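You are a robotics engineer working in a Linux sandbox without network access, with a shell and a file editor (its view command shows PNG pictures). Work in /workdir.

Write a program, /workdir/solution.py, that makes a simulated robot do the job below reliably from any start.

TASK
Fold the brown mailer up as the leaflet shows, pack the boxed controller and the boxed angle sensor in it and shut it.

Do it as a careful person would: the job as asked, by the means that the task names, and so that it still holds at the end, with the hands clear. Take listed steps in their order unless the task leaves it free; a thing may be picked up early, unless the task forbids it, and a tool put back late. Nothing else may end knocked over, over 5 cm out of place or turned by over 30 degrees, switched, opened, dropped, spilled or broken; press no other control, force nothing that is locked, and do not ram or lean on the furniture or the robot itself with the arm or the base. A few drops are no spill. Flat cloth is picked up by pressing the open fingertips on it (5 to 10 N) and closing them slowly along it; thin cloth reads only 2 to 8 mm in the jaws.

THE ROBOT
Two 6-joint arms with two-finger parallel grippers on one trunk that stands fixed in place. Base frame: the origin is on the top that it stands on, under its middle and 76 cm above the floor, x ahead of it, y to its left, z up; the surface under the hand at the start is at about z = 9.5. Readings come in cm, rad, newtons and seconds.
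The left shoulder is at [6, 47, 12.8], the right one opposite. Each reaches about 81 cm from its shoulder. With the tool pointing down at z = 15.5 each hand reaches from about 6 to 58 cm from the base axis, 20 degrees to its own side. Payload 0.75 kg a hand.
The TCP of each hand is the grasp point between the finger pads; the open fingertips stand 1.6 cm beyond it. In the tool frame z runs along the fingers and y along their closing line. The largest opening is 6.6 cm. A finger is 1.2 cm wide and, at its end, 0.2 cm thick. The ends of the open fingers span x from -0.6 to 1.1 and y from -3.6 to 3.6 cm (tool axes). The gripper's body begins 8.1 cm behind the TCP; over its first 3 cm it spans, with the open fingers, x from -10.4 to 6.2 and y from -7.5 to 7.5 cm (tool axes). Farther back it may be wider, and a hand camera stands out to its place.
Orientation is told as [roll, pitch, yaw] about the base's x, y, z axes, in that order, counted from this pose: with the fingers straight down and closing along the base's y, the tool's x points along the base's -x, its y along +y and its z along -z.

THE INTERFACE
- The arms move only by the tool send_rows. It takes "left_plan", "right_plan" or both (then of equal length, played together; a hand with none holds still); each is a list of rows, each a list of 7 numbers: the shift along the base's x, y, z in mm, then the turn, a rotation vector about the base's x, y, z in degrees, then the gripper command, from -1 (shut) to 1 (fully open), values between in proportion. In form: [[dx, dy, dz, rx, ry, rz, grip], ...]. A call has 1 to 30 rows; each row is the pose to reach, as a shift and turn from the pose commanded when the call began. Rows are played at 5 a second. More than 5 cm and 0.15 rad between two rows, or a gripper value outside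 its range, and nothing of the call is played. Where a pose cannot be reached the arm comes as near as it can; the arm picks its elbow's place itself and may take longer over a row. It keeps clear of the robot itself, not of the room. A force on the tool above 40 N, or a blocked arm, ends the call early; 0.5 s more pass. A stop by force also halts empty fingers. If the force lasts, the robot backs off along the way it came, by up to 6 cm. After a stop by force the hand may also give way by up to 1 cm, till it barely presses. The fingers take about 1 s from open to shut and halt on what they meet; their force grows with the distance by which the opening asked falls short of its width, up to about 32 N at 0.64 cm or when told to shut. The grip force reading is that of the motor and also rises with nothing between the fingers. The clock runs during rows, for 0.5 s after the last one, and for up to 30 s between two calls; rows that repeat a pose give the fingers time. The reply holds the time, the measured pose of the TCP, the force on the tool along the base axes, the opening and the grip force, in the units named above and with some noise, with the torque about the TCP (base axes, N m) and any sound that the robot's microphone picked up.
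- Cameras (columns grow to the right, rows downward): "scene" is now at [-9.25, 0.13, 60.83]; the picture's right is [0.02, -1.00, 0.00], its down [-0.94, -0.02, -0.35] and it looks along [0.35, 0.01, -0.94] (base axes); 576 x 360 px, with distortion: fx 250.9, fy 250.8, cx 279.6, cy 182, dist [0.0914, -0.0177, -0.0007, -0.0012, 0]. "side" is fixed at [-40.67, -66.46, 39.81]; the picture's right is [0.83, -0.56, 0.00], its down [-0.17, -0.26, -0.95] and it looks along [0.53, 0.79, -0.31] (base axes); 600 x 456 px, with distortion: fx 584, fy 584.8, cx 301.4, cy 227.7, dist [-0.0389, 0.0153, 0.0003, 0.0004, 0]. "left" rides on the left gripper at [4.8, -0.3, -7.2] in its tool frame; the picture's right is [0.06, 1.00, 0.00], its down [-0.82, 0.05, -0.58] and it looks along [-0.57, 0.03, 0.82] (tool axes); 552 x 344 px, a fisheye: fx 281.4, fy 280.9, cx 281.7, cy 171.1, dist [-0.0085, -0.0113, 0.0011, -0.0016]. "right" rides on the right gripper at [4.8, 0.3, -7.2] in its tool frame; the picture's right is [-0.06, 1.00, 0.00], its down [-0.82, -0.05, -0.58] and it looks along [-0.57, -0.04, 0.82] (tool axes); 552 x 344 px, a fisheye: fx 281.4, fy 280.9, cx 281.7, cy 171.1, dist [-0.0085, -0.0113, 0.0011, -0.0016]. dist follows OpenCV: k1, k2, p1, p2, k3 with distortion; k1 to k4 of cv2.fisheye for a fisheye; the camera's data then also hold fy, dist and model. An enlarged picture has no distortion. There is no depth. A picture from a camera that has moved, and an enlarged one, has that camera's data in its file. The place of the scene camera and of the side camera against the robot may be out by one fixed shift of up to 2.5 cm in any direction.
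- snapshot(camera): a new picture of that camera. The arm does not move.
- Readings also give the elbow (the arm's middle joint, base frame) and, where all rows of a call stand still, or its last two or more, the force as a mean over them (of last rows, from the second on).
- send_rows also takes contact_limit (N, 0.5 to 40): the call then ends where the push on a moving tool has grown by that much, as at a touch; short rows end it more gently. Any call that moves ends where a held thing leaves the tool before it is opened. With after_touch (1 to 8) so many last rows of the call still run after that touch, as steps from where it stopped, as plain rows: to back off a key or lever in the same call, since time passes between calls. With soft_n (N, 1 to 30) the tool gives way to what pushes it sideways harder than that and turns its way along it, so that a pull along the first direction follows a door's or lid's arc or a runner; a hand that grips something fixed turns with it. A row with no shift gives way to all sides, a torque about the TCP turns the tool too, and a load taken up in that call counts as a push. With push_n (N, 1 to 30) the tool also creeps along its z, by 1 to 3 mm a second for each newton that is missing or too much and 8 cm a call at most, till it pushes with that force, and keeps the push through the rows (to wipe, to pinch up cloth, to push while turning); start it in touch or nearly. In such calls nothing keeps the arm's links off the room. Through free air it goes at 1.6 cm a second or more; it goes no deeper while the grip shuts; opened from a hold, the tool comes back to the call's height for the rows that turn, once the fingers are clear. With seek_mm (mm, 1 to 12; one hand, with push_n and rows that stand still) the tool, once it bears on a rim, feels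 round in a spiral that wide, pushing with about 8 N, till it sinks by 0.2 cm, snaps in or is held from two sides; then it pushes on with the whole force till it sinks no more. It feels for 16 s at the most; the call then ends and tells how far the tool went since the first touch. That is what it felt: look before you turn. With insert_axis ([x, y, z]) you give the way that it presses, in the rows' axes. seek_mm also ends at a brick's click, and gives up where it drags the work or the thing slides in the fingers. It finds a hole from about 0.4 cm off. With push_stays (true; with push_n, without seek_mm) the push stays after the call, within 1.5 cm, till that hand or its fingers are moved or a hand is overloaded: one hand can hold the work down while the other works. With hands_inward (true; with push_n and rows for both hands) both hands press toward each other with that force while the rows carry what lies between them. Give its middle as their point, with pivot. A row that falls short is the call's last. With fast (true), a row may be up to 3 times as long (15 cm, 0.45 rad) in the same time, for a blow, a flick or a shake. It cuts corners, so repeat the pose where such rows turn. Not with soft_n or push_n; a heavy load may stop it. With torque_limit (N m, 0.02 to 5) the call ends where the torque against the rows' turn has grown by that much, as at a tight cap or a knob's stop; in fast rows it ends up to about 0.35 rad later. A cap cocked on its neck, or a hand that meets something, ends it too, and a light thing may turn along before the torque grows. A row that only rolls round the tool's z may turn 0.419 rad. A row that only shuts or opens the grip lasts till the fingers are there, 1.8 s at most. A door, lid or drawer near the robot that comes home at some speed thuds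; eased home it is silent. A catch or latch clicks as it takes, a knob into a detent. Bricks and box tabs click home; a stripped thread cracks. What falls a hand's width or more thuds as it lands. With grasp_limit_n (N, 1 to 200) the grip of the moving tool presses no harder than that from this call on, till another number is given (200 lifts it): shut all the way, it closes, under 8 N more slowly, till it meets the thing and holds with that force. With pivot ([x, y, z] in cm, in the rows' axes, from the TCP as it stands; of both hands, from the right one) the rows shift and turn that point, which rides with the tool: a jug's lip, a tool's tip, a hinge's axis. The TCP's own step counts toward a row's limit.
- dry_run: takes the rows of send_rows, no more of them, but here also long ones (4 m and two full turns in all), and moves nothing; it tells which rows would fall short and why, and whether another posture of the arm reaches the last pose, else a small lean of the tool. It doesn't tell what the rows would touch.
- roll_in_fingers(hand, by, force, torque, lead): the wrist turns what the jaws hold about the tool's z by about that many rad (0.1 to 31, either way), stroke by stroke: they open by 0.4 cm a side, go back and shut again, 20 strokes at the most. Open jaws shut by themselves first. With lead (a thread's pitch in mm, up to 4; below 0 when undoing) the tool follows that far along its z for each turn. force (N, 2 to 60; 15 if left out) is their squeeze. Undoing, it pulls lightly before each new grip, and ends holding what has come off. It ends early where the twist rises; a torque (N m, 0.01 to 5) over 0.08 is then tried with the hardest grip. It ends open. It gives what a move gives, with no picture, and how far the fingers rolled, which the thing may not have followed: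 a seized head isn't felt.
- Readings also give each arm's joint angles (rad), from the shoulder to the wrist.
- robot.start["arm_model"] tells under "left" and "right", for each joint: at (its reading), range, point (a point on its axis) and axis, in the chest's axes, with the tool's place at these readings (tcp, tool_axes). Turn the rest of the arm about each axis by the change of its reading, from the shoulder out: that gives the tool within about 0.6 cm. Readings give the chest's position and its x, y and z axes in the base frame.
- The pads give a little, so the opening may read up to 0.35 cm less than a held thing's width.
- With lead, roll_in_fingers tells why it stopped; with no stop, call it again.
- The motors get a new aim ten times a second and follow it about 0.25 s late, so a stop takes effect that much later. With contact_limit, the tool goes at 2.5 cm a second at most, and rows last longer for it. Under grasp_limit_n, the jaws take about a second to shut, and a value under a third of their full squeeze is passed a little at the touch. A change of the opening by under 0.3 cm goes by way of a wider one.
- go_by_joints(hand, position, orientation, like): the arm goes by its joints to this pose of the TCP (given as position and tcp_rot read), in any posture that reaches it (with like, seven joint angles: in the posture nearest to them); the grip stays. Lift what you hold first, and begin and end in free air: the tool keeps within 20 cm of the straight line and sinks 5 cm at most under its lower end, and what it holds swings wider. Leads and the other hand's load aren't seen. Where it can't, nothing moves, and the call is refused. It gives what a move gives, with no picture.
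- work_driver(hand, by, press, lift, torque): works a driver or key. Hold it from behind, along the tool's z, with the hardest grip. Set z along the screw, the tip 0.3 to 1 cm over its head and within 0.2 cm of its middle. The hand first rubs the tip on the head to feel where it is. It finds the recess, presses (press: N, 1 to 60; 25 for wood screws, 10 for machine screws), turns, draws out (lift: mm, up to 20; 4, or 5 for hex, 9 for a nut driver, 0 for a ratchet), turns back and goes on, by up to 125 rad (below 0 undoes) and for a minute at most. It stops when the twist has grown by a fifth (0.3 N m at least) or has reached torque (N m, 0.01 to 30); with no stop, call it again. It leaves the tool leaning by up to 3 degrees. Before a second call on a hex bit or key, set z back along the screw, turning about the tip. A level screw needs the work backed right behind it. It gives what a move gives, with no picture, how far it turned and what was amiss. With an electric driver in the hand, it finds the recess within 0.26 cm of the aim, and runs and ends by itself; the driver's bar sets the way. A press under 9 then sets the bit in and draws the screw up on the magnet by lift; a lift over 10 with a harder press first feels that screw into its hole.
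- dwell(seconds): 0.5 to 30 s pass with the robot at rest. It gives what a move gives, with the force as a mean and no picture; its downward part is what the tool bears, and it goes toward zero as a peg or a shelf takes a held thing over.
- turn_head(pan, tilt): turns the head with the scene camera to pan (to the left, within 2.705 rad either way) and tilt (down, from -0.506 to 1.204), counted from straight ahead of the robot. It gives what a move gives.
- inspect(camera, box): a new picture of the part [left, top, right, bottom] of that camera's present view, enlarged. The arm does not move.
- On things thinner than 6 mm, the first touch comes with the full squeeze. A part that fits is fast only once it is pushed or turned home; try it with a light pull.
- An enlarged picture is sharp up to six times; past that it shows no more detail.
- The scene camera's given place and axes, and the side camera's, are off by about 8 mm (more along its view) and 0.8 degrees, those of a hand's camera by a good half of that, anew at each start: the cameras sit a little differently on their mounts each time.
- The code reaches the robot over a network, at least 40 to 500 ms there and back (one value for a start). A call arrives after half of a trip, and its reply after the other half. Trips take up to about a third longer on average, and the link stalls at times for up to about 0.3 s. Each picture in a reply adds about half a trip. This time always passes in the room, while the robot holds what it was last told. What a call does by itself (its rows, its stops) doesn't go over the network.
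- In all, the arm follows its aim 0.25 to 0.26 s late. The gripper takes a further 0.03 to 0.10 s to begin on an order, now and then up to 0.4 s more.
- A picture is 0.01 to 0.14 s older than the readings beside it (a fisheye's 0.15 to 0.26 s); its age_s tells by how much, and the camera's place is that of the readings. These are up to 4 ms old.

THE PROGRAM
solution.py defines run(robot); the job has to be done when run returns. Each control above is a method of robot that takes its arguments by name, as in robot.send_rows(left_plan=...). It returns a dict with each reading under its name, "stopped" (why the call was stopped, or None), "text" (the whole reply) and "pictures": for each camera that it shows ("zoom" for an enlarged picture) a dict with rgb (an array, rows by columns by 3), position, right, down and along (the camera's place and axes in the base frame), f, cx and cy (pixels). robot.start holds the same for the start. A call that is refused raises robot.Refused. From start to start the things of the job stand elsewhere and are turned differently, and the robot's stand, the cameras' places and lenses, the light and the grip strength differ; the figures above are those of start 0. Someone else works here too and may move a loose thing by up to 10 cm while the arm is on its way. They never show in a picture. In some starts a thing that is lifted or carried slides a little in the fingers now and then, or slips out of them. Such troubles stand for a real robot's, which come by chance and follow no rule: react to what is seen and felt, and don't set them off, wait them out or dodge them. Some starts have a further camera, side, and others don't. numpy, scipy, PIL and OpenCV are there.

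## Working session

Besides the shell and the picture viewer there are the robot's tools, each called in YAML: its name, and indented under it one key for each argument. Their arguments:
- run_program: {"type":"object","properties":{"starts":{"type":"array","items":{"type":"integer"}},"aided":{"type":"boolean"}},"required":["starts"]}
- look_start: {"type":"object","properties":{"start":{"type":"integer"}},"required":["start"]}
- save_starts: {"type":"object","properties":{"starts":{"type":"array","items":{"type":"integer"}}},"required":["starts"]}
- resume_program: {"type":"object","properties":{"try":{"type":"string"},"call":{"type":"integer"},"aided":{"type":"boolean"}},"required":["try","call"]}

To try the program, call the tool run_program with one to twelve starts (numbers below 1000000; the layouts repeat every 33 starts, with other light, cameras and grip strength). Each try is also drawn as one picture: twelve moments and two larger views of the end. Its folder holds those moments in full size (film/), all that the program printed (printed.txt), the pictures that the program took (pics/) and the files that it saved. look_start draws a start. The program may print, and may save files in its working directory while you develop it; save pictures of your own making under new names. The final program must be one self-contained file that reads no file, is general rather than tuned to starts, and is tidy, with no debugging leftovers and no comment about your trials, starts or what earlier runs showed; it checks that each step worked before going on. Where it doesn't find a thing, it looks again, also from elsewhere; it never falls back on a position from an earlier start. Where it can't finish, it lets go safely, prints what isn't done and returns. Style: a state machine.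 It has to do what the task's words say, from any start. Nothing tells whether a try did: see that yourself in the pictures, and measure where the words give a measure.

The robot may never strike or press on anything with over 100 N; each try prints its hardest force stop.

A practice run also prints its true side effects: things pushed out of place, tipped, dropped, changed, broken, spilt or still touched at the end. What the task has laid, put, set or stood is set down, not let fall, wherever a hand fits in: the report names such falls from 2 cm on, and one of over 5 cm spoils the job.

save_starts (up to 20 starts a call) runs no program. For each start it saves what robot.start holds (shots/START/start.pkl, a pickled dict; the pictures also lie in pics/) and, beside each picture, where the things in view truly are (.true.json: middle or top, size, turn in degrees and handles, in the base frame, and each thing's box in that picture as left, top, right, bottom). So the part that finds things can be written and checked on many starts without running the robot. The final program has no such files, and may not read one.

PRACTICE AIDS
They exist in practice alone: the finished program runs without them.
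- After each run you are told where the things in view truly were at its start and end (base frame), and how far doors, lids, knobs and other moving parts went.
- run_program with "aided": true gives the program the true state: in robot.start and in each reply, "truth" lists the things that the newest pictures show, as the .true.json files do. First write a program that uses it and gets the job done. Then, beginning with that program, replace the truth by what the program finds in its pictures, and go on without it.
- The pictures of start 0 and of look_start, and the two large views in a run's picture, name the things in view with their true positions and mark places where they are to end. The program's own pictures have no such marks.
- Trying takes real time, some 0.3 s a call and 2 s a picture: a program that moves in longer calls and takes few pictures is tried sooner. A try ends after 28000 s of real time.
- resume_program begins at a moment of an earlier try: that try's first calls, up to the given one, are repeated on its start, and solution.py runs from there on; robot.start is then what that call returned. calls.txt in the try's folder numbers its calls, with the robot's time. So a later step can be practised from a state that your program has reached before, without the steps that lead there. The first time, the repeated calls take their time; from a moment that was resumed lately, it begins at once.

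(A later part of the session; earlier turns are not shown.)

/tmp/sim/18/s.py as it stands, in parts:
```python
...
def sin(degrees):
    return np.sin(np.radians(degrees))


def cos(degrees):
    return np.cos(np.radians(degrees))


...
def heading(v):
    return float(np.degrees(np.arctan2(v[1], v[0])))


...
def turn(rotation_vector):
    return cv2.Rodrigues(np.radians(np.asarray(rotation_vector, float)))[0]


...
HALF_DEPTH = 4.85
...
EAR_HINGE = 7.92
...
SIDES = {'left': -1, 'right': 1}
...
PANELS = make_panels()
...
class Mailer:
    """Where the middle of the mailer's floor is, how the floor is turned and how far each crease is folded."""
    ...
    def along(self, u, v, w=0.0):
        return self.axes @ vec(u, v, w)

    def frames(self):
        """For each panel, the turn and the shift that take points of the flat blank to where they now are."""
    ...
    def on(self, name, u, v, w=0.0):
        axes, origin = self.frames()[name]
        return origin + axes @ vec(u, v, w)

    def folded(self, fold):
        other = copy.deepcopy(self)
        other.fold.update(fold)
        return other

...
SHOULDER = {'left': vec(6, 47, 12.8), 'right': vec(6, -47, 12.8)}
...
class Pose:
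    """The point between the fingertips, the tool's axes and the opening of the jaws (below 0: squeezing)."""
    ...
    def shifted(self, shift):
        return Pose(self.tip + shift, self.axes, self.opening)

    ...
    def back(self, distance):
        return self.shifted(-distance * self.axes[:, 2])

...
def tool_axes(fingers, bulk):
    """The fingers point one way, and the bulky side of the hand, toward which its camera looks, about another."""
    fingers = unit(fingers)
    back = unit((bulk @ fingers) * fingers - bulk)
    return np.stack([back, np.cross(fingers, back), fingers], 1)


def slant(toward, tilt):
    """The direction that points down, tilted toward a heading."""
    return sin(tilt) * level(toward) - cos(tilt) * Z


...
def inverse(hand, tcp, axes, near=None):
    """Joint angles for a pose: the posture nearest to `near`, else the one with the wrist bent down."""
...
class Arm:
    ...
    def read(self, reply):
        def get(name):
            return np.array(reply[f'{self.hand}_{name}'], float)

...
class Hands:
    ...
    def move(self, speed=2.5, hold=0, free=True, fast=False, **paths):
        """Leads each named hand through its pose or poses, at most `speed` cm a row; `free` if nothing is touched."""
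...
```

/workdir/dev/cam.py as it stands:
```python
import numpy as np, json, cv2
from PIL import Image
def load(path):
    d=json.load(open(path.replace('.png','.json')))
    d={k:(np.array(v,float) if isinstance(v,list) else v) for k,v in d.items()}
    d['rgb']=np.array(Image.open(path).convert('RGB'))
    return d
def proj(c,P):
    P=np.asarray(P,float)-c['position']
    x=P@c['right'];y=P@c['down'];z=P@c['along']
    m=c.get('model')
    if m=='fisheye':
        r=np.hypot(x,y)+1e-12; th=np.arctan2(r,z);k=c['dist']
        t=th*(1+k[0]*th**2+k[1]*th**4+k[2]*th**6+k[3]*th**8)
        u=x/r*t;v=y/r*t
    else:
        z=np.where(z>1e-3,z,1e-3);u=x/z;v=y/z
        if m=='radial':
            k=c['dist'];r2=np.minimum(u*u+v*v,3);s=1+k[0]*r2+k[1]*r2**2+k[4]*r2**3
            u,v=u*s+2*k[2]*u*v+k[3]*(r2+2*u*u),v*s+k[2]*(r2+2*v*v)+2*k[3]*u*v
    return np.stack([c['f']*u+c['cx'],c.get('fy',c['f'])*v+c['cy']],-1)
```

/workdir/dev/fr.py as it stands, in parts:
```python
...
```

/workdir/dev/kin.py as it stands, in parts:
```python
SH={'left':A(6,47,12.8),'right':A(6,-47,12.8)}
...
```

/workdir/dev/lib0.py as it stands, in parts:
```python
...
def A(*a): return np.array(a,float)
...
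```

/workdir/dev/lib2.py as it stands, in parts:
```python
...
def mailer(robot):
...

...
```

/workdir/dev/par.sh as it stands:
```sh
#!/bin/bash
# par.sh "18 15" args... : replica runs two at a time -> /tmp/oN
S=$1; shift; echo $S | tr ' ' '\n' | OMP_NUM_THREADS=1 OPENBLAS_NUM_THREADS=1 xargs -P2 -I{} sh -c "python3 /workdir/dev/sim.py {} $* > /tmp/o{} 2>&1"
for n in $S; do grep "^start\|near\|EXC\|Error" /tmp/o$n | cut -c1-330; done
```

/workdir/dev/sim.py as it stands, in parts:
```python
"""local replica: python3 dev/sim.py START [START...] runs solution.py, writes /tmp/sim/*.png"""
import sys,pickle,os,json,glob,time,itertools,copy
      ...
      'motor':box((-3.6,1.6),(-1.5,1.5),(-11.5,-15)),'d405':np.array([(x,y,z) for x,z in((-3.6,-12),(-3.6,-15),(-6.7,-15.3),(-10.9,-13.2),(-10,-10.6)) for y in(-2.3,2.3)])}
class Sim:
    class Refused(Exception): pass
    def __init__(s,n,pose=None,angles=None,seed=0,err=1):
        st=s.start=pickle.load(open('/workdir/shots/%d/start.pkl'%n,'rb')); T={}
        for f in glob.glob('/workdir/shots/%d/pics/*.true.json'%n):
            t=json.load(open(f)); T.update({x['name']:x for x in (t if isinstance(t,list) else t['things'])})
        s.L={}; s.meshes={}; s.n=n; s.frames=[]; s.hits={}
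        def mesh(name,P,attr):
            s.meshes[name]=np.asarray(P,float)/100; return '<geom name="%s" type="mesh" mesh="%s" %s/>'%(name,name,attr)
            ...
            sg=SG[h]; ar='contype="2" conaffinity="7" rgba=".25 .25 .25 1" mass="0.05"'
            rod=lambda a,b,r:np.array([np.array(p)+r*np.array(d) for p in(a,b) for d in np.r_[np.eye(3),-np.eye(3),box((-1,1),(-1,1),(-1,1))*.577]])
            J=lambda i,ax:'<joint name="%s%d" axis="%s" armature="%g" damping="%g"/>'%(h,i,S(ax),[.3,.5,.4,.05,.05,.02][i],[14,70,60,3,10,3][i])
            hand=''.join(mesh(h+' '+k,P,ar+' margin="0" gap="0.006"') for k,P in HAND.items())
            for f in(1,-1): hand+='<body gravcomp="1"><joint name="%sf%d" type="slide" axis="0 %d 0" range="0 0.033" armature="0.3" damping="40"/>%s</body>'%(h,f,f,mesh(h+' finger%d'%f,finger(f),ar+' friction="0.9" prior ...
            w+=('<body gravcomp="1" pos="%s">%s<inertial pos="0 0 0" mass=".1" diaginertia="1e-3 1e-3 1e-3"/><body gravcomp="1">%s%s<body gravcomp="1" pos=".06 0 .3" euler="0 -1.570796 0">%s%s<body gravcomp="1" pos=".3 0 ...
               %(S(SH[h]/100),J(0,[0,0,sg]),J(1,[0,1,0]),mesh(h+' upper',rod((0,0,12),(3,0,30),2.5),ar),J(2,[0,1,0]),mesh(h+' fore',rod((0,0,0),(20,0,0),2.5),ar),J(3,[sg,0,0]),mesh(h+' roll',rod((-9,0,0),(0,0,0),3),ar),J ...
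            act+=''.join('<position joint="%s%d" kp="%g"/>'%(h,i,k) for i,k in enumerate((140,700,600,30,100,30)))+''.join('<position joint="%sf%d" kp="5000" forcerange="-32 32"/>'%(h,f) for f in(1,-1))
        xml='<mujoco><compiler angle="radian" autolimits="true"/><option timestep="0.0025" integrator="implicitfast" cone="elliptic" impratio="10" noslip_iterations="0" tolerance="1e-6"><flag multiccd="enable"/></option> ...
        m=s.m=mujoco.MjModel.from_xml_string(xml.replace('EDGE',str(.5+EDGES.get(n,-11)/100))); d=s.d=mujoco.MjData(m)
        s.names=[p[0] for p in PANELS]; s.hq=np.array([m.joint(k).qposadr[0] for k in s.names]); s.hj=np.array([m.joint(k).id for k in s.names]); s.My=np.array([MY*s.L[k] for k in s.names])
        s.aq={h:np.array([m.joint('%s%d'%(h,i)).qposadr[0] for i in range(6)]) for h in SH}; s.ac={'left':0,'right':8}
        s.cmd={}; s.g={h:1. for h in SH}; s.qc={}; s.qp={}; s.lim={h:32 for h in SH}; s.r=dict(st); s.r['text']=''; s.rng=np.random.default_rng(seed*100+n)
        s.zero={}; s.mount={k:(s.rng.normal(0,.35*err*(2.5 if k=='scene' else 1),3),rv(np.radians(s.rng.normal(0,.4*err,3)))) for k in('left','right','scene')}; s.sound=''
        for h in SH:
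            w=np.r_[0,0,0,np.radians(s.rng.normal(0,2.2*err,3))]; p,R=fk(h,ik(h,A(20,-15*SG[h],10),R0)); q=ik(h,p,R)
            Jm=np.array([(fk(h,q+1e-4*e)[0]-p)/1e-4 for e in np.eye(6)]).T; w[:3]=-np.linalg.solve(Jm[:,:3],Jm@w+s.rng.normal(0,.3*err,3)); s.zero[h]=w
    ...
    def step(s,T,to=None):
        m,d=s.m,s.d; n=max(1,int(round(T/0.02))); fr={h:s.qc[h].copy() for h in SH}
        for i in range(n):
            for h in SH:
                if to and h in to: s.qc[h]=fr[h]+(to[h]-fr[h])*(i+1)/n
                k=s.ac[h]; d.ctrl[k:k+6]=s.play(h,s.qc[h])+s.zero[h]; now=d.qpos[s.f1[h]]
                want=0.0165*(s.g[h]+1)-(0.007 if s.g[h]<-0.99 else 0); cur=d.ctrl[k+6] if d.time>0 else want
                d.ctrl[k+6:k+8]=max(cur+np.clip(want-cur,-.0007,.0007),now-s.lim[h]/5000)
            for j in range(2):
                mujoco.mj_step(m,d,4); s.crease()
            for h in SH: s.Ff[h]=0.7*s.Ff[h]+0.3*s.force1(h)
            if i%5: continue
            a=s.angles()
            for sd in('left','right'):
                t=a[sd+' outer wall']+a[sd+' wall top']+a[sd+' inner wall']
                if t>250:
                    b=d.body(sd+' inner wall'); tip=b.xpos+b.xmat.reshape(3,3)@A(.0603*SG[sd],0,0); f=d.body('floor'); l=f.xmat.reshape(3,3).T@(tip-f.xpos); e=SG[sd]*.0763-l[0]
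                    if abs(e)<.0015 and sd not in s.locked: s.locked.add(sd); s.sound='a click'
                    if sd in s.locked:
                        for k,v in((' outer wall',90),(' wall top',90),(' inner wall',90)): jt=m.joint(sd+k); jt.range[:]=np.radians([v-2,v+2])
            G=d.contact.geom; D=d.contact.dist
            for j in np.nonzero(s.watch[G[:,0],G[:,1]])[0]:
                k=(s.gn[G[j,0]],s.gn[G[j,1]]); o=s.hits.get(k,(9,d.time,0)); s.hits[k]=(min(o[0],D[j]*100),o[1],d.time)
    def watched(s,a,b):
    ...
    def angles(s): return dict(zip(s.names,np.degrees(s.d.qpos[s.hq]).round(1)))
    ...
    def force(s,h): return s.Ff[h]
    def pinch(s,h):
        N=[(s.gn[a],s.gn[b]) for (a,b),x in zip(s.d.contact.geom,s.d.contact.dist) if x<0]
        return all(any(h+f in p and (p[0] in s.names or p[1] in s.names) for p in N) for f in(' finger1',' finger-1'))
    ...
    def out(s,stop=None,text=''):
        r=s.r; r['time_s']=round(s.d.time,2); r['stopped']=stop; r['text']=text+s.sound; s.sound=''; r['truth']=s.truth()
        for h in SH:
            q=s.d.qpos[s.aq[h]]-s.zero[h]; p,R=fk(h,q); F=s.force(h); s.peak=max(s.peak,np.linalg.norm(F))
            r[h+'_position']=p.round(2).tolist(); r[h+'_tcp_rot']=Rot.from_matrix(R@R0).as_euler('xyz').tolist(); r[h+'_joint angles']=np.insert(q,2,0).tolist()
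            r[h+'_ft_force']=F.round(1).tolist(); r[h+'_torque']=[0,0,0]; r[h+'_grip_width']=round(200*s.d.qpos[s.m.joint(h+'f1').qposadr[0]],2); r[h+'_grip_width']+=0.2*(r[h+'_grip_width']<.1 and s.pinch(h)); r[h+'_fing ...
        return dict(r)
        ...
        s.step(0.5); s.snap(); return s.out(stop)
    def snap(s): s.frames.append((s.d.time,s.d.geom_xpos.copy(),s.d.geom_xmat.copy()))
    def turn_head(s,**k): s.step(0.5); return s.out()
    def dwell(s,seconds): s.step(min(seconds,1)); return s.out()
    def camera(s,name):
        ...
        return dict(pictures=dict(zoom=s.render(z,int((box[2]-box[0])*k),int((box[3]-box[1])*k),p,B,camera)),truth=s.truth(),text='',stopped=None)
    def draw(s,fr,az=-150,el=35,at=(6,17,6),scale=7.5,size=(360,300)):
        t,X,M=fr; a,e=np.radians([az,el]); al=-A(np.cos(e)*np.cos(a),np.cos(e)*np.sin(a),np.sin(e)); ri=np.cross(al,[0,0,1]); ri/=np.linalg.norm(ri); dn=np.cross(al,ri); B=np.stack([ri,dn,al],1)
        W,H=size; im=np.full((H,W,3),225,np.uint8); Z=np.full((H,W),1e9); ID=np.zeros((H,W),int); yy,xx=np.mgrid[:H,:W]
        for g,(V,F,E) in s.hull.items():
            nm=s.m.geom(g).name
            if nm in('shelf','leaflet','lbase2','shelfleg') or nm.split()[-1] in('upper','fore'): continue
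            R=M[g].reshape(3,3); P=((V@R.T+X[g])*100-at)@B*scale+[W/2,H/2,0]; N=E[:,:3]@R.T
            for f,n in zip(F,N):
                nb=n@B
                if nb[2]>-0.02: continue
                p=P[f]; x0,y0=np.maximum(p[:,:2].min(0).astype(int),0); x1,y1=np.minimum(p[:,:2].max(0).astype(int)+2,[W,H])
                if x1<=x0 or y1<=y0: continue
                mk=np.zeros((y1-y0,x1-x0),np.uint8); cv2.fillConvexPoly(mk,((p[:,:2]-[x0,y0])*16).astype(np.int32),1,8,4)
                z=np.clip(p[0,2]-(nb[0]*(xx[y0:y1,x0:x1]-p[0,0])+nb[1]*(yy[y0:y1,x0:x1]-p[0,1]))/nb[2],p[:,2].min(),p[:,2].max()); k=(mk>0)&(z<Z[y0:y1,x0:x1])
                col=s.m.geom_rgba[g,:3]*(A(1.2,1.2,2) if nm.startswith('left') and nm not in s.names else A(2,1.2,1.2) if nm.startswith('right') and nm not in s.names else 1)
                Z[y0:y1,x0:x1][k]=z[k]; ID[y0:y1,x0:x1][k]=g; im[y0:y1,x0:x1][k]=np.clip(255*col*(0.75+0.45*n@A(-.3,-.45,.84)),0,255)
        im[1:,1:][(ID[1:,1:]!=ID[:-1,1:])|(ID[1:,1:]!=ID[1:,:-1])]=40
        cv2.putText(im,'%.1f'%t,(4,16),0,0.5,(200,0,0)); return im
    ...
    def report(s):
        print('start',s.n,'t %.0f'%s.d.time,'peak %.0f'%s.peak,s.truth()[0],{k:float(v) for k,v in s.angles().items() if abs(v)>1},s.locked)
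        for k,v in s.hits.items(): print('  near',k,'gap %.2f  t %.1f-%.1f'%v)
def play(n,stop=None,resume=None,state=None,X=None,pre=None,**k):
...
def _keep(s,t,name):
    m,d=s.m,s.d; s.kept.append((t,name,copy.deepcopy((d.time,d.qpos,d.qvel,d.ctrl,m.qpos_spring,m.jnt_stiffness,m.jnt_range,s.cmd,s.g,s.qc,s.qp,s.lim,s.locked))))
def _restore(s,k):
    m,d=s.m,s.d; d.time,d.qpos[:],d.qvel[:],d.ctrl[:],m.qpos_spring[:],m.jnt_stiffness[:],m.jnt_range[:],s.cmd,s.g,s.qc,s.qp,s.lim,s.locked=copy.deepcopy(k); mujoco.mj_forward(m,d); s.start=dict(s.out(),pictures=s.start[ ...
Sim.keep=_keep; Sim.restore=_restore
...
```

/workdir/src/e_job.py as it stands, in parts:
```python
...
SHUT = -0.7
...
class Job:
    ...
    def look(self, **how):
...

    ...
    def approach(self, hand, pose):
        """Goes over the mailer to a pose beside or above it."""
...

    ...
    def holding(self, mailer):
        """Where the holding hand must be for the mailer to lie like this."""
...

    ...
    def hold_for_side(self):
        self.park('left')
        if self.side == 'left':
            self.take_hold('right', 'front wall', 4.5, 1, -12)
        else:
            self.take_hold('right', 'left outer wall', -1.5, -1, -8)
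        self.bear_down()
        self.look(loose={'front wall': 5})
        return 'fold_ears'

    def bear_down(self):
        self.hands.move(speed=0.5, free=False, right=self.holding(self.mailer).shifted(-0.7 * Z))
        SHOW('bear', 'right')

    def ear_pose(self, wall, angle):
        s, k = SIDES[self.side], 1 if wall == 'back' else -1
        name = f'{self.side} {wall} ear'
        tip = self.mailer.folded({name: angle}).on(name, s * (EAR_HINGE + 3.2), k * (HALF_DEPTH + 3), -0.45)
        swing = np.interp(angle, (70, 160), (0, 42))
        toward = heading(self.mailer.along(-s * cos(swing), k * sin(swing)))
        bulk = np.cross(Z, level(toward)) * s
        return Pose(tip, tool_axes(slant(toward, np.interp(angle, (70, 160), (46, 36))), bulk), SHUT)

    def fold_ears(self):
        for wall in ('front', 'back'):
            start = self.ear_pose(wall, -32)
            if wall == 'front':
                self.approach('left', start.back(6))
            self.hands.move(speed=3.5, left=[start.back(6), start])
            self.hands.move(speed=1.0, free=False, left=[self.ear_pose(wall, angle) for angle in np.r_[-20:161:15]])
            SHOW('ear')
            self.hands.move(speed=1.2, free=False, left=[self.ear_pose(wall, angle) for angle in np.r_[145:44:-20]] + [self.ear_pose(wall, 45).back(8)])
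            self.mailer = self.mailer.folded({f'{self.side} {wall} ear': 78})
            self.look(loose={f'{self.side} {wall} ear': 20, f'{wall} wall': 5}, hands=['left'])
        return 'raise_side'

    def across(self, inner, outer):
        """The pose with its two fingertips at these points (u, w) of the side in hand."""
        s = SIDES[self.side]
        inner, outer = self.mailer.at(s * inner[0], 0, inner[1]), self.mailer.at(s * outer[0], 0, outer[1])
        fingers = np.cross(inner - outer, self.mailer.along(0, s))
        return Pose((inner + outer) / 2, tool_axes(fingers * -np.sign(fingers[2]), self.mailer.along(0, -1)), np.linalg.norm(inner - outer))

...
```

View /tmp/m.png

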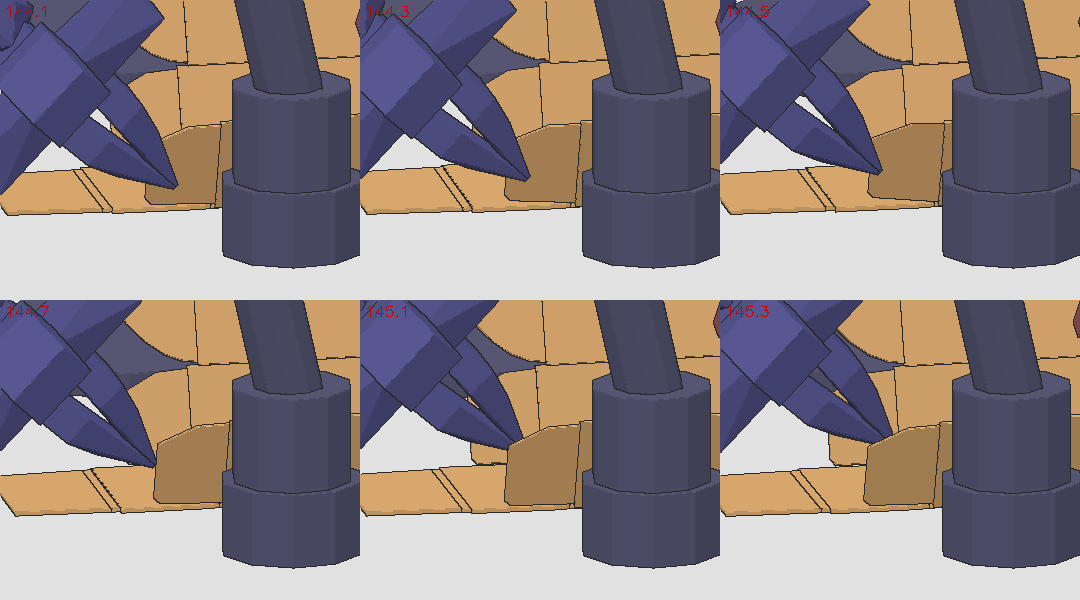

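```bash
cd /workdir && python3 - <<'E'
s=open('dev/sim.py').read()
s=s.replace("""k=(s.gn[G[j,0]],s.gn[G[j,1]]); o=s.hits.get(k,(9,d.time,0)); s.hits[k]=(min(o[0],D[j]*100),o[1],d.time)""","""k=(s.gn[G[j,0]],s.gn[G[j,1]]); E=s.hits.setdefault(k,[])
                if not E or d.time-E[-1][2]>1.5: E.append([9,d.time,0])
                E[-1][0]=min(E[-1][0],D[j]*100); E[-1][2]=d.time""")
s=s.replace("for k,v in s.hits.items(): print('  near',k,'gap %.2f  t %.1f-%.1f'%v)","for k,v in s.hits.items(): print('  near','/'.join(k),'; '.join('%.1f @%.0f-%.0f'%tuple(e) for e in v))")
s=s.replace("{k:float(v) for k,v in s.angles().items() if abs(v)>1}","' '.join('%s %.0f'%(''.join(w[0] for w in k.split()).upper()+'i'*('wing' in k),v) for k,v in s.angles().items() if abs(v)>2)")
s=s.replace("round(200*s.d.qpos[s.m.joint(h+'f1').qposadr[0]],2)","round(200*s.d.qpos[s.m.joint(h+'f1').qposadr[0]],2)").replace("r[h+'_grip_width']+=0.2*(r[h+'_grip_width']<.1 and s.pinch(h))","r[h+'_grip_width']=round(r[h+'_grip_width']+0.2*(r[h+'_grip_width']<.13 and s.pinch(h)),2)")
open('dev/sim.py','w').write(s)
s=open('src/e_job.py').read()
old=s[s.index("    def ear_pose("):s.index("    def across(")]
new='''    def ear_pose(self, wall, angle):
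        s, k = SIDES[self.side], 1 if wall == 'back' else -1
        name = f'{self.side} {wall} ear'
        tip = self.mailer.folded({name: angle}).on(name, s * (EAR_HINGE + 2.3), k * (HALF_DEPTH + 1.6), -0.5)
        toward = heading(self.mailer.along(-s, 0.2 if wall == 'back' else 0))
        return Pose(tip, tool_axes(slant(toward, 52), Z), SHUT)

    def fold_ears(self):
        for wall in ('front', 'back'):
            start = self.ear_pose(wall, -45)
            outside = start.shifted(self.mailer.along(SIDES[self.side] * 5, 0, 2))
            if wall == 'front':
                self.approach('left', outside)
            self.hands.move(speed=3.5, left=[outside, start])
            self.hands.move(speed=0.8, free=False, hold=1, left=[self.ear_pose(wall, angle) for angle in np.r_[-25:156:15]])
            SHOW('ear')
            self.hands.move(speed=1.2, free=False, left=[self.ear_pose(wall, angle) for angle in np.r_[135:34:-20]]
                            + [self.ear_pose(wall, 35).shifted(self.mailer.along(SIDES[self.side] * 6, 0, 2))])
            self.mailer = self.mailer.folded({f'{self.side} {wall} ear': 72})
            self.look(loose={f'{self.side} {wall} ear': 20, f'{wall} wall': 5}, hands=['left'])
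        return 'raise_side'

'''
s=s.replace(old,new).replace("'front wall', 4.5, 1, -12)","'front wall', 4, 1, -4)")
open('src/e_job.py','w').write(s)
E
dev/par.sh "18 15" resume=fold_back stop=turn_to_right_side; sed -n '/STATE fold_ears/,$p' /tmp/o18 | grep -v " r tip"
```

```text
start 18 t 159 peak 13 {'name': 'brown mailer', 'centre': [8.1, 15.3, 1.0], 'yaw': -7.0, 'tilt': 5} FW 68 BW 72 LBE 6 set()
  near left lid wing/left rail 0.4 @156-156
159 #98 EXC Failed: the mailer is not to be made out in the pictures | 1172:run > 1042:fold_ears > 765:look > 741:look
start 15 t 175 peak 24 {'name': 'brown mailer', 'centre': [10.1, 14.5, 1.5], 'yaw': -7.2, 'tilt': 8} FW 64 BW 71 LFE 50 LWT 44 set()
  near post/left rail 1.5 @81-81
  near shelf/right d405 -0.0 @87-105; 1.6 @168-168; 1.5 @172-175
  near left lid wing/left rail 0.3 @156-157
175 #106 EXC Failed: the mailer is not to be made out in the pictures | 1172:run > 1068:raise_side > 765:look > 741:look
138 #83 STATE fold_ears
148 #87   ear l tip [ 1.21 13.12  2.1 ] err [ 0.14 -0.02  0.03] rot [ 0.03 -0.15  0.12] F [-0.1  0.3  0.1] w 0.0
151 #90   look 341 0.88 at [ 8.09 15.72  0.11] yaw -7.5 err [ 0.09  0.02 -0.19] -0.1 tilt 1 FW 72/72 BW 72/72 LFE 72/1
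156 #92   ear l tip [ 2.86 20.38  2.17] err [ 0.23 -0.1   0.08] rot [-0.06 -0.33  0.02] F [-0.  0.  0.] w 0.0
159 #95   look 221 0.48 at [ 8.48 15.5   0.11] yaw -7.7 err [ 0.38  0.2  -0.89] -0.7 tilt 5 FW 72/68 BW 68/72 LFE 72/1 LBE 4/6
159 #97   look 220 0.48 at [ 8.43 15.5   0.11] yaw -7.7 err [ 0.33  0.2  -0.89] -0.7 tilt 5 FW 72/68 BW 68/72 LFE 72/1 LBE 4/6
159 #98 EXC Failed: the mailer is not to be made out in the pictures | 1172:run > 1042:fold_ears > 765:look > 741:look
27 s
```

```bash
cd /workdir && python3 dev/fr.py 18 143.6,144.2,144.8,145.4,146,154,155,156,158.5 az=-150 el=25 at=-1,15,3 scale=13 c=3
```

```text
(no output)
```

View /tmp/m.png

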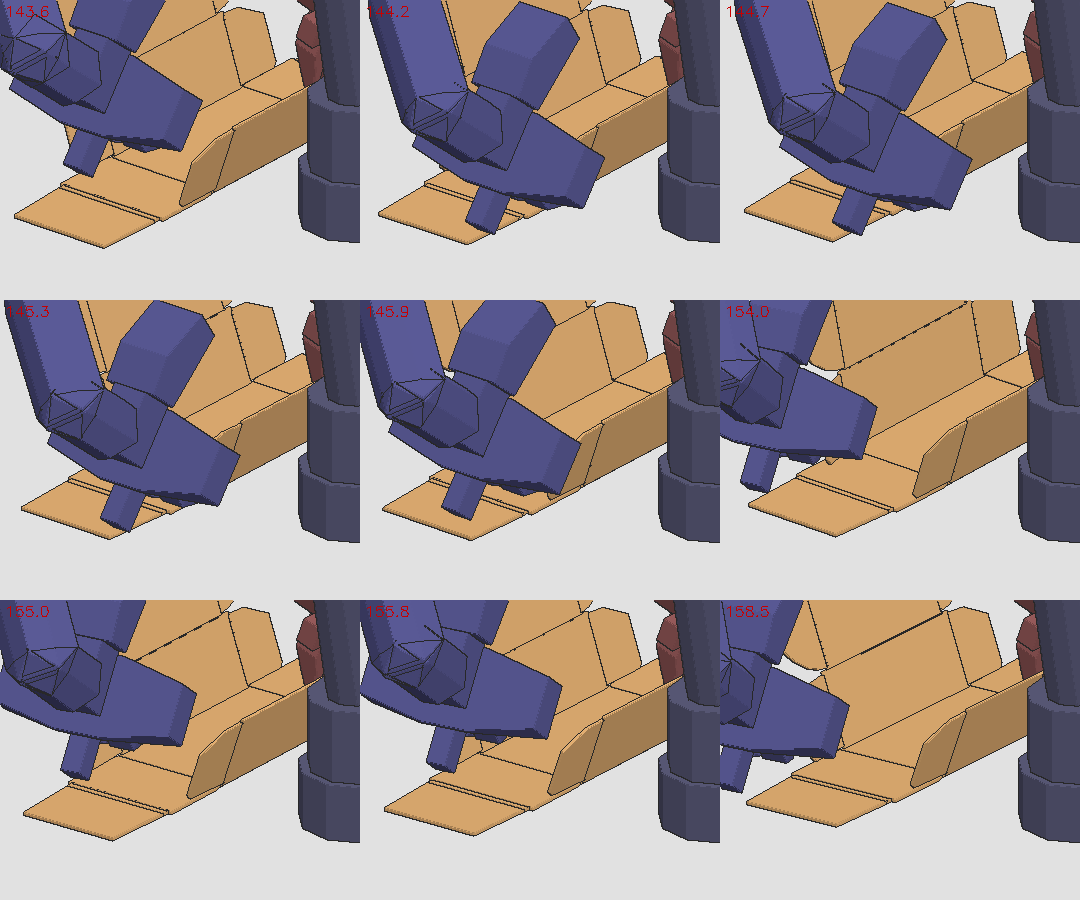

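```bash
cd /workdir && python3 - <<'E'
s=open('dev/sim.py').read()
s=s.replace("    def snap(s): s.frames.append((s.d.time,s.d.geom_xpos.copy(),s.d.geom_xmat.copy()))","""    def snap(s):
        B=s.d.body('floor'); R=B.xmat.reshape(3,3); cs=sorted({'/'.join(ab(s.gn[g]) for g in G) for G,x in zip(s.d.contact.geom,s.d.contact.dist) if x<0 and 'table' not in (s.gn[G[0]],s.gn[G[1]])})
        s.frames.append((s.d.time,s.d.geom_xpos.copy(),s.d.geom_xmat.copy(),dict(o=B.xpos*100,yaw=np.degrees(np.arctan2(R[1,0],R[0,0])),tilt=np.degrees(np.arccos(min(1,R[2,2]))),a={ab(k):v for k,v in s.angles().items()},tip={h:(s.d.body(h).xpos+s.d.body(h).xmat.reshape(3,3)@A(.004,0,0)-B.xpos)@R*100 for h in SH},F={h:s.Ff[h]@R for h in SH},c=cs)))""")
s=s.replace("t,X,M=fr;","t,X,M=fr[:3];").replace("class Sim:","def ab(k): return ''.join(w[0] for w in k.split()).upper()+'i'*('wing' in k) if k in [p[0] for p in PANELS] else k.replace('left ','l').replace('right ','r').replace('finger','f').replace('boxed ','')\nclass Sim:")
open('dev/sim.py','w').write(s)
E
cat > dev/tr.py <<'E'
"""tr.py N t0 t1 step ANGLES [hand]"""
import sys,pickle,numpy as np
np.set_printoptions(precision=1,suppress=True,floatmode='fixed')
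F=pickle.load(open('/tmp/sim/%s/frames.pkl'%sys.argv[1],'rb')); h=sys.argv[6] if len(sys.argv)>6 else 'left'
for f in [f for f in F if float(sys.argv[2])<=f[0]<=float(sys.argv[3])][::int(sys.argv[4])]:
    d=f[3]; print('%.1f'%f[0],d['o'],'%.0f t%.0f'%(d['yaw'],d['tilt']),' '.join('%s %.0f'%(k,d['a'][k]) for k in sys.argv[5].split(',')),'tip',d['tip'][h],'F',d['F'][h],' '.join(c for c in d['c'] if h[0]+'f' in c or 'f1' not in c and 'f-1' not in c))
E
dev/par.sh 18 resume=hold_for_side stop=turn_to_right_side; python3 dev/tr.py 18 143.4 147.5 2 FW,LFE;  python3 dev/tr.py 18 152 158 3 FW,BW,LBE
```

```text
start 18 t 175 peak 19 {'name': 'brown mailer', 'centre': [10.2, 14.3, 1.9], 'yaw': -5.5, 'tilt': 10} FW 63 BW 71 LFE 47 LWT 10 LIW 6 set()
  near left lid wing/left rail -0.0 @156-157
175 #106 EXC Failed: the mailer is not to be made out in the pictures | 1172:run > 1068:raise_side > 765:look > 741:look
143.4 [ 7.7 15.9  0.1] -8 t0 FW 72 LFE -0 tip [-14.8  -4.8  10.2] F [0.0 0.0 0.0] lf1/lf-1
143.8 [ 7.8 15.9  0.1] -8 t0 FW 71 LFE -0 tip [-14.5  -6.5   4.2] F [0.0 0.0 0.0] lf1/lf-1
144.2 [ 8.4 15.8  0.1] -8 t0 FW 72 LFE 2 tip [-11.5  -6.9   1.3] F [-5.4 -0.5  0.7] lf1/lf-1
144.9 [ 9.1 15.8  0.1] -8 t0 FW 71 LFE 4 tip [-11.3  -6.9   0.8] F [-3.3 -0.5 -0.3] LFE/lf1 lf1/lf-1
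145.3 [ 9.0 15.8  0.2] -8 t1 FW 72 LFE 4 tip [-11.8  -6.2   1.1] F [-3.2 -0.8 -0.4] LFE/lf1 lf1/lf-1
145.7 [ 9.2 16.0  0.2] -9 t1 FW 72 LFE 10 tip [-12.3  -5.3   1.4] F [-3.6 -1.1 -0.8] LFE/lf1 lf1/lf-1
146.1 [ 9.1 15.9  0.2] -8 t0 FW 72 LFE 28 tip [-11.8  -4.1   1.8] F [-3.5 -0.3 -1.2] lf1/lf-1
146.5 [ 8.6 16.0  0.1] -9 t0 FW 71 LFE 52 tip [-10.2  -3.5   2.1] F [-0.4 -0.9  0.1] lf1/lf-1
146.9 [ 9.0 15.9  0.2] -9 t0 FW 71 LFE 66 tip [-9.4 -3.2  2.2] F [-3.3 -0.5 -0.3] LFE/lf-1 LFE/lf1 lf1/lf-1
147.3 [ 9.1 15.8  0.1] -8 t0 FW 71 LFE 85 tip [-8.5 -3.3  2.1] F [-2.0  0.3  1.0] lf1/lf-1
152.1 [ 8.5 15.7  0.1] -8 t0 FW 71 BW 72 LBE -0 tip [-12.8   7.1   2.4] F [-0.0 -0.0  0.0] lf1/lf-1
153.0 [10.1 15.6  0.1] -10 t0 FW 72 BW 80 LBE 5 tip [-11.4   6.8   0.9] F [-5.4  0.7 -0.2] LBE/lf-1 lf1/lf-1
153.6 [10.0 15.6  0.1] -9 t0 FW 72 BW 79 LBE 8 tip [-12.1   5.6   1.3] F [-3.2  0.3  0.3] LBE/lf-1 lf1/lf-1
154.2 [ 8.9 15.7  0.1] -8 t0 FW 72 BW 72 LBE 2 tip [-10.1   4.1   1.9] F [-0.1  0.0  0.0] lf1/lf-1
154.8 [ 8.7 15.6  0.1] -8 t0 FW 72 BW 71 LBE 2 tip [-8.5  3.1  2.3] F [-0.0  0.0  0.0] lf1/lf-1
155.4 [ 8.7 15.7  0.2] -8 t1 FW 73 BW 69 LBE 2 tip [-6.7  3.4  2.1] F [-0.0  0.0  0.0] lf1/lf-1
156.3 [ 8.8 15.7  0.1] -8 t0 FW 72 BW 72 LBE 2 tip [-6.1  3.9  2.0] F [-0.0 -0.0 -0.0] lf1/lf-1
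156.9 [ 8.8 15.6  0.1] -8 t0 FW 71 BW 72 LBE 2 tip [-7.9  3.1  2.3] F [-0.0 -0.0 -0.0] lf1/lf-1
157.5 [ 8.7 15.6  0.2] -8 t1 FW 72 BW 72 LBE 2 tip [-9.9  4.2  1.8] F [-0.0 -0.0 -0.0] lf1/lf-1
```

```bash
cd /workdir && sed -i "s/def draw(s,fr,az=-150,el=35,at=(6,17,6),scale=7.5,size=(360,300)):/def draw(s,fr,az=-150,el=35,at=(6,17,6),scale=7.5,size=(360,300),bare=0):/; s/in('upper','fore'): continue/in('upper','fore')+('post','postclamp','rail','d405','motor','wrist','roll','eye')*bare: continue/" dev/sim.py; python3 dev/fr.py 18 144.0,144.2,144.9 az=-98 el=89 az2=-188 el2=0 at=-3,12,3 scale=22 c=3 bare=1 "size=(300,240)"
```

```text
(no output)
```

View /tmp/m.png

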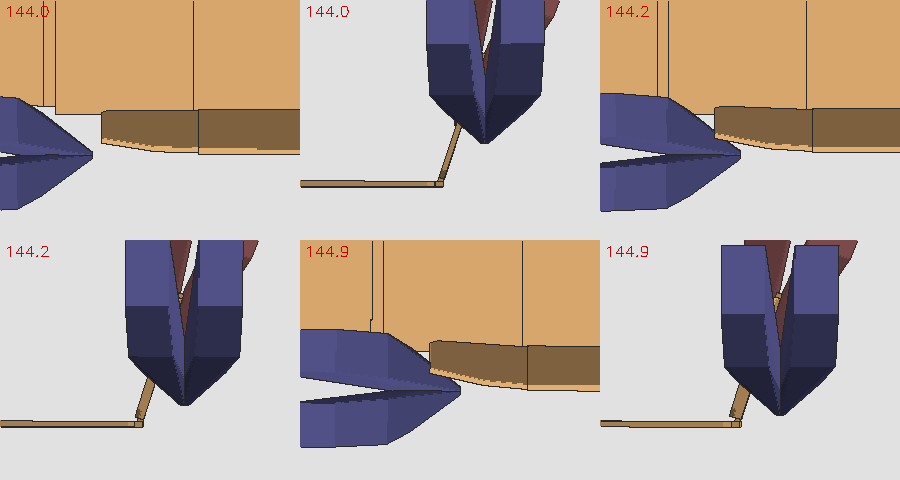

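```bash
cd /workdir && sed -i 's/noslip_iterations="0"/noslip_iterations="3"/' dev/sim.py && python3 - <<'E'
s=open('src/e_job.py').read()
old=s[s.index("    def ear_pose("):s.index("    def across(")]
new='''    def ear_pose(self, wall, angle):
        """The open hand astride an ear, with the outer fingertip on it."""
        s, k = SIDES[self.side], 1 if wall == 'back' else -1
        name = f'{self.side} {wall} ear'
        tip = self.mailer.folded({name: angle}).on(name, s * (EAR_HINGE + 2.5), k * (HALF_DEPTH + 1.6), -0.35)
        up = k * self.mailer.frames()[f'{wall} wall'][0][:, 1]
        swing = turn(-s * (np.interp(angle, (50, 130), (0, 20)) if wall == 'back' else 0) * up)
        axes = swing @ tool_axes(sin(54) * self.mailer.along(-s, 0) - cos(54) * up, up)
        return Pose(tip - 1.8 * k * s * axes[:, 1], axes, 3.6)

    def fold_ears(self):
        away = self.mailer.along(SIDES[self.side] * 6, 0, 2)
        for wall in ('front', 'back'):
            start = self.ear_pose(wall, -28)
            if wall == 'front':
                self.approach('left', start.shifted(away))
            self.hands.move(speed=3, left=[start.shifted(away), start])
            self.hands.move(speed=0.8, free=False, hold=1, left=[self.ear_pose(wall, angle) for angle in np.r_[-15:151:15]])
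            SHOW('ear')
            self.hands.move(speed=1.2, free=False, left=[self.ear_pose(wall, angle) for angle in np.r_[130:49:-20]]
                            + [self.ear_pose(wall, 50).shifted(away)])
            self.mailer = self.mailer.folded({f'{self.side} {wall} ear': 72})
            self.look(loose={f'{self.side} {wall} ear': 20, f'{wall} wall': 5}, hands=['left'])
        return 'raise_side'

'''
s=s.replace(old,new).replace("tip - 1.8 * k * s * axes[:, 1]","tip + 1.8 * k * s * axes[:, 1]")
open('src/e_job.py','w').write(s)
E
dev/par.sh 18 resume=hold_for_side stop=turn_to_right_side; python3 dev/tr.py 18 143.4 149 3 FW,LFE;  python3 dev/tr.py 18 152 158 3 FW,BW,LBE
```

```text
start 18 t 150 peak 9 {'name': 'brown mailer', 'centre': [8.4, 15.8, 0.1], 'yaw': -8.0, 'tilt': 0} FW 73 BW 72 LFE 51 set()
150 #90 EXC Failed: the left hand cannot reach [-4.7 22.8  3.1] | 1175:run > 1039:fold_ears > 594:move > 547:lead
143.4 [ 7.7 15.9  0.1] -8 t0 FW 72 LFE -0 tip [-11.2  -4.7   1.9] F [0.0 0.0 0.0] 
144.3 [ 7.8 15.8  0.1] -8 t1 FW 73 LFE -0 tip [-10.7  -3.9   1.8] F [0.0 0.0 0.0] 
144.9 [ 8.2 16.1  0.2] -9 t0 FW 71 LFE 20 tip [-10.7  -2.9   2.4] F [-0.8 -2.4 -0.9] LFE/lf-1
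145.5 [ 8.6 16.0  0.2] -9 t0 FW 72 LFE 55 tip [-9.9 -1.5  2.7] F [-2.3 -1.6 -0.7] LFE/lf-1
146.1 [ 9.0 15.8  0.1] -8 t0 FW 71 LFE 86 tip [-8.5 -1.4  2.7] F [-3.5  0.7 -0.6] LFE/lf-1
147.0 [ 9.5 15.8  0.1] -8 t0 FW 72 LFE 90 tip [-8.3 -1.9  2.4] F [-2.7  0.2 -0.1] 
147.6 [ 8.8 15.9  0.2] -8 t1 FW 73 LFE 69 tip [-9.3 -1.1  2.9] F [-0.2 -0.1 -0.1] 
148.2 [ 8.3 15.8  0.1] -8 t0 FW 71 LFE 52 tip [-11.2  -1.7   2.9] F [-0.0 -0.0 -0.0] 
148.8 [ 8.3 15.8  0.1] -8 t0 FW 72 LFE 51 tip [-14.2  -1.6   3.8] F [-0.0 -0.0 -0.0] 
```

```bash
cd /workdir && python3 dev/tr.py 18 136 147 5 FW,LFE right; grep -n "bear\|hold r" /tmp/o18; python3 - <<'E'
import sys
for f in 'ac': exec(open(__import__('glob').glob('/workdir/src/%s_*.py'%f)[0]).read())
np.set_printoptions(precision=2,suppress=True)
for yaw,o,s in((-8,(7.5,16.3),-1),(145,(9.5,14),1)):
  m=Mailer(o,yaw).folded({'front wall':72,'back wall':72}); side='left' if s<0 else 'right'
  for wall in('front','back'):
    for angle in(-28,60,150):
        k=1 if wall=='back' else -1; name=f'{side} {wall} ear'
        tip=m.folded({name:angle}).on(name,s*(EAR_HINGE+2.5),k*(HALF_DEPTH+1.6),-.35); up=k*m.frames()[f'{wall} wall'][0][:,1]
        swing=turn(-s*(np.interp(angle,(50,130),(0,20)) if wall=='back' else 0)*up); axes=swing@tool_axes(sin(54)*m.along(-s,0)-cos(54)*up,up)
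        p=Pose(tip,axes,0); print(side,wall,angle,inverse('left',p.tcp,p.axes),np.linalg.norm(p.back(21.6).tip-SHOULDER['left']).round(1))
E
```

```text
136.0 [ 7.6 16.1  0.1] -8 t0 FW 72 LFE -0 tip [ 4.0 -5.9  3.1] F [0.0 0.0 0.0] 
137.3 [ 7.6 16.1  0.1] -8 t0 FW 71 LFE -0 tip [ 4.0 -5.9  3.2] F [ 0.2 -5.5  4.5] FW/rf-1 FW/rf1
138.9 [ 7.6 16.2  0.1] -8 t0 FW 71 LFE -0 tip [ 3.9 -5.9  2.9] F [ 0.8 -3.5  7.1] FW/rf-1 FW/rf1 rf1/rf-1
139.9 [ 7.7 16.0  0.1] -8 t0 FW 72 LFE -0 tip [ 3.9 -5.8  2.8] F [0.2 0.7 1.4] FW/rf-1 FW/rf1 rf1/rf-1
140.9 [ 7.7 15.9  0.1] -8 t0 FW 72 LFE -0 tip [ 3.8 -5.7  2.8] F [ 0.1 -0.8  0.0] FW/rf-1 FW/rf1
142.2 [ 7.7 16.0  0.2] -8 t0 FW 73 LFE -0 tip [ 3.8 -5.8  2.7] F [-0.2 -0.5  1.6] FW/rf-1 FW/rf1
143.2 [ 7.8 15.9  0.1] -8 t0 FW 72 LFE -0 tip [ 3.8 -5.8  2.7] F [-0.7  6.4  1.7] FW/rf-1 FW/rf1 rf1/rf-1
144.5 [ 7.9 16.0  0.2] -8 t0 FW 72 LFE 4 tip [ 3.7 -5.8  2.6] F [-0.6  4.2  4.6] FW/rf-1 FW/rf1 rf1/rf-1
145.5 [ 8.6 16.0  0.2] -9 t0 FW 72 LFE 55 tip [ 3.7 -5.7  2.7] F [2.3 1.0 2.1] FW/rf-1 FW/rf1 rf1/rf-1
146.5 [ 9.3 15.8  0.1] -8 t0 FW 72 LFE 92 tip [ 3.4 -5.8  2.7] F [1.8 2.2 4.0] FW/rf-1 FW/rf1
4:137 #81   hold r tip [10.75  9.72  3.25] err [0.   0.03 0.06] rot [ 0.08  0.03 -0.04] F [ 2.5 -2.5 -0. ] w 0.22
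5:138 #82   bear r tip [10.65  9.94  3.1 ] err [-0.09  0.22  0.55] rot [ 0.68  0.27 -0.2 ] F [-0.5 -5.   7.9] w 0.19
left front -28 [ 2.19  0.66  1.6  -0.69  1.63  2.13] 46.3
left front 60 [ 2.22  0.56  1.75 -0.67  1.6   2.18] 43.2
left front 150 [ 2.14  0.54  1.81 -0.72  1.54  2.16] 41.9
left back -28 [ 2.55  0.29  2.34 -0.78  1.31  3.1 ] 29.2
left back 60 [ 2.44  0.3   2.25 -0.8   1.34  3.01] 31.7
left back 150 [ 2.24  0.28  2.2  -0.68  1.34  3.  ] 32.8
right front -28 [ 2.55  0.05  2.83 -1.26  1.04 -3.07] 15.4
right front 60 [ 2.46  0.04  2.73 -1.28  1.04  3.08] 18.4
right front 150 [ 2.26  0.03  2.76 -1.47  0.97  3.09] 17.4
right back -28 [ 2.33  0.44  2.06 -0.93  1.3   2.14] 36.1
right back 60 [ 2.34  0.31  2.22 -0.96  1.25  2.15] 32.1
right back 150 [ 2.19  0.17  2.4  -1.2   0.95  2.02] 27.3
```

```bash
cd /workdir && python3 - <<'E'
s=open('dev/sim.py').read()
s=s.replace('noslip_iterations="3"','noslip_iterations="0"')
s=s.replace("""'<joint joint1="%sf1" joint2="%sf-1"/>'%(h,h) for h in SH))""","""'<weld name="w%s" body1="%s" body2="floor" active="false" solref="0.006 1" torquescale="0.03"/><joint joint1="%sf1" joint2="%sf-1"/>'%(h,h,h,h) for h in SH))""")
s=s.replace("now-s.lim[h]/5000)\n","now-(3 if d.eq_active[m.equality('w'+h).id] else s.lim[h])/5000); s.weld(h,want,now)\n")
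s=s.replace("    def pinch(s,h):","""    def weld(s,h,want,now):
        m,d=s.m,s.d; e=m.equality('w'+h).id
        if want>now-.001+(.0005 if d.eq_active[e] else 0) : d.eq_active[e]=0; return
        if d.eq_active[e] or now>.0017: return
        N=[{s.gn[a],s.gn[b]} for (a,b),x in zip(d.contact.geom,d.contact.dist) if x<0]
        for k in s.names:
            if {k,h+' finger1'} in N and {k,h+' finger-1'} in N:
                a,b=d.body(h),d.body(k); Ra,Rb=a.xmat.reshape(3,3),b.xmat.reshape(3,3); p=a.xpos-.008*Ra[:,2]
                if abs(Rb[:,2]@Ra[:,1])<.997: continue
                m.eq_obj2id[e]=b.id; m.eq_data[e,:3]=Rb.T@(p-b.xpos); m.eq_data[e,3:6]=Ra.T@(p-a.xpos); m.eq_data[e,6:10]=np.roll(Rot.from_matrix(Ra.T@Rb).as_quat(),1); d.eq_active[e]=1
    def pinch(s,h):
        if s.d.eq_active[s.m.equality('w'+h).id]: return True""")
s=s.replace("s.qp,s.lim,s.locked))))","s.qp,s.lim,s.locked,d.eq_active,m.eq_data,m.eq_obj2id))))").replace("s.lim,s.locked=copy.deepcopy(k)","s.lim,s.locked,d.eq_active[:],m.eq_data[:],m.eq_obj2id[:]=copy.deepcopy(k)")
open('dev/sim.py','w').write(s)
s=open('src/e_job.py').read()
old=s[s.index("        up = k * self.mailer.frames()"):s.index("    def fold_ears(")]
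new='''        swing = np.interp(angle, (50, 130), (0, 20)) if wall == 'back' else 0
        axes = tool_axes(slant(heading(self.mailer.along(-s * cos(swing), sin(swing))), 54), Z)
        return Pose(tip + 1.8 * k * s * axes[:, 1], axes, 3.6)

'''
s=s.replace(old,new).replace("start = self.ear_pose(wall, -28)","start = self.ear_pose(wall, -35)").replace("self.holding(self.mailer).shifted(-0.7 * Z)","self.holding(self.mailer).shifted(-1.2 * Z)")
open('src/e_job.py','w').write(s)
E
dev/par.sh "18 15" stop=turn_to_right_side; sed -n '/STATE hold_for/,$p' /tmp/o18
```

```text
start 18 t 59 peak 18 {'name': 'brown mailer', 'centre': [1.1, 20.7, 0.9], 'yaw': -70.0, 'tilt': 6} FW 36 BW 4 L 2 set()
59 #43 EXC Failed: the left hand cannot reach [-0.5 16.   6.1] | 1174:run > 966:fold_front > 896:slide > 881:carry > 594:move > 547:lead
start 15 t 65 peak 33 {'name': 'brown mailer', 'centre': [5.8, 20.3, 0.7], 'yaw': -77.5, 'tilt': 8} FW 106 BW 8 set()
  near table/left rail 0.1 @64-64
  near back wall/left rail -0.0 @64-64
65 #44 EXC Failed: the move was stopped: force | 1174:run > 966:fold_front > 896:slide > 881:carry > 596:move > 615:play
```

```bash
cd /workdir && sed -i 's/torquescale="0.03"/torquescale="1" solimp="0.95 0.99 0.001"/' dev/sim.py; dev/par.sh "18 15" stop=turn_to_right_side; sed -n '/STATE hold_for/,$p' /tmp/o18
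```

```text
start 18 t 191 peak 18 {'name': 'brown mailer', 'centre': [8.3, 18.2, 0.1], 'yaw': -7.7, 'tilt': 0} FW 67 BW 68 LFE 88 LBE 88 LOW 89 LWT 91 LIW 90 {'left'}
  near post/left rail 1.4 @81-81
start 15 t 191 peak 24 {'name': 'brown mailer', 'centre': [8.6, 18.2, 0.1], 'yaw': -7.6, 'tilt': 0} FW 67 BW 68 LFE 88 LBE 88 LOW 89 LWT 90 LIW 91 {'left'}
  near post/left rail 1.3 @81-81
  near shelf/right d405 -0.0 @88-105; 1.4 @167-186
  near postclamp/right eye 1.2 @89-104
128 #74 STATE hold_for_side
134 #79   look 338 0.95 at [ 7.56 16.82  0.1 ] yaw -7.4 err [0.06 0.02 0.  ] -0.1 tilt 0 FW 69/69 BW 72/72
137 #81   hold r tip [10.75 10.34  3.14] err [0.   0.01 0.01] rot [ 0.03  0.02 -0.02] F [ 0.  -0.2 -0. ] w 0.2
138 #82   bear r tip [10.78 10.72  3.06] err [0.03 0.37 1.11] rot [ 1.24  0.08 -0.16] F [ 0.7 -1.4  2.2] w 0.21
138 #83   look 353 0.96 at [ 7.62 17.23  0.1 ] yaw -7.5 err [0.02 0.03 0.  ] -0.1 tilt 0 FW 67/68 BW 72/72
138 #83 STATE fold_ears
148 #87   ear l tip [ 1.2  15.85  2.19] err [-0.25  0.05  0.02] rot [-0.02  0.11 -0.27] F [-2.7  1.5  0.9] w 3.59
148 #87   ear r tip [10.89 10.93  3.05] err [0.14 0.59 1.11] rot [ 1.77 -0.12 -0.09] F [-0.3  0.3 -0.2] w 0.2
151 #90   look 452 0.95 at [ 7.7  17.49  0.11] yaw -7.2 err [ 0.1  -0.01  0.01] -0.0 tilt 0 FW 67/67 BW 72/72 LFE 79/76
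156 #92   ear l tip [ 2.12 20.75  1.9 ] err [-0.58  0.44 -0.21] rot [0.33 0.95 0.63] F [-5.4  1.5  1.2] w 3.64
156 #92   ear r tip [11.15 10.97  3.05] err [0.4  0.63 1.11] rot [ 1.9   0.07 -0.95] F [0.1 0.4 1.4] w 0.22
159 #95   look 526 0.96 at [ 8.01 17.49  0.11] yaw -7.5 err [ 0.11 -0.01  0.01] -0.1 tilt 0 FW 67/67 BW 73/72 LFE 79/76 LBE 68/68
159 #95 STATE raise_side
173 #100   up l tip [ 2.87 18.23 13.33] err [-0.17  0.1  -0.08] rot [ 0.19  0.33 -0.  ] F [-1.3  0.5  0.3] w 6.6
173 #100   up r tip [11.29 11.42  3.  ] err [0.11 0.53 1.1 ] rot [ 1.63  0.05 -0.36] F [0.3 0.8 0. ] w 0.21
175 #103   look 465 0.96 at [ 8.14 18.09  0.11] yaw -7.4 err [ 0.04 -0.01  0.01] 0.0 tilt 0 FW 65/65 BW 72/72 LFE 79/76 LBE 68/68 LOW 44/44
175 #103 STATE roll_side
183 #105   rolled l tip [ 0.58 19.01  3.1 ] err [ 0.03 -0.07  0.12] rot [-0.21 -0.05 -0.03] F [0.5 0.7 2. ] w 1.51
183 #105   rolled r tip [11.32 11.5   2.99] err [0.14 0.61 1.09] rot [ 1.84 -0.11 -0.21] F [0.4 0.9 0. ] w 0.21
185 #106 TEXT ['a click']
185 #106   squeezed l tip [ 0.2  19.05  2.97] err [-0.09 -0.06  0.1 ] rot [-0.17  0.14  0.09] F [-0.4  0.8  3.9] w 0.66
185 #106   squeezed r tip [11.32 11.5   2.99] err [0.15 0.61 1.09] rot [ 1.85 -0.13 -0.17] F [ 0.3  1.  -0.1] w 0.21
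191 #110   hold l tip [ 0.34 19.09  2.87] err [ 0.05 -0.02  0.  ] rot [-0.04 -0.12 -0.07] F [-0.6  0.   0.3] w 0.67
191 #111   look 242 1.00 at [ 8.33 18.19  0.07] yaw -7.7 err [ 0.03 -0.01 -0.03] -0.0 tilt 0 FW 68/67 BW 68/68 LFE 90/88 LBE 90/88 LOW 90/89 LWT 90/91 LIW 90/90
191 #111 END turn_to_right_side cpu 72
74 s
```

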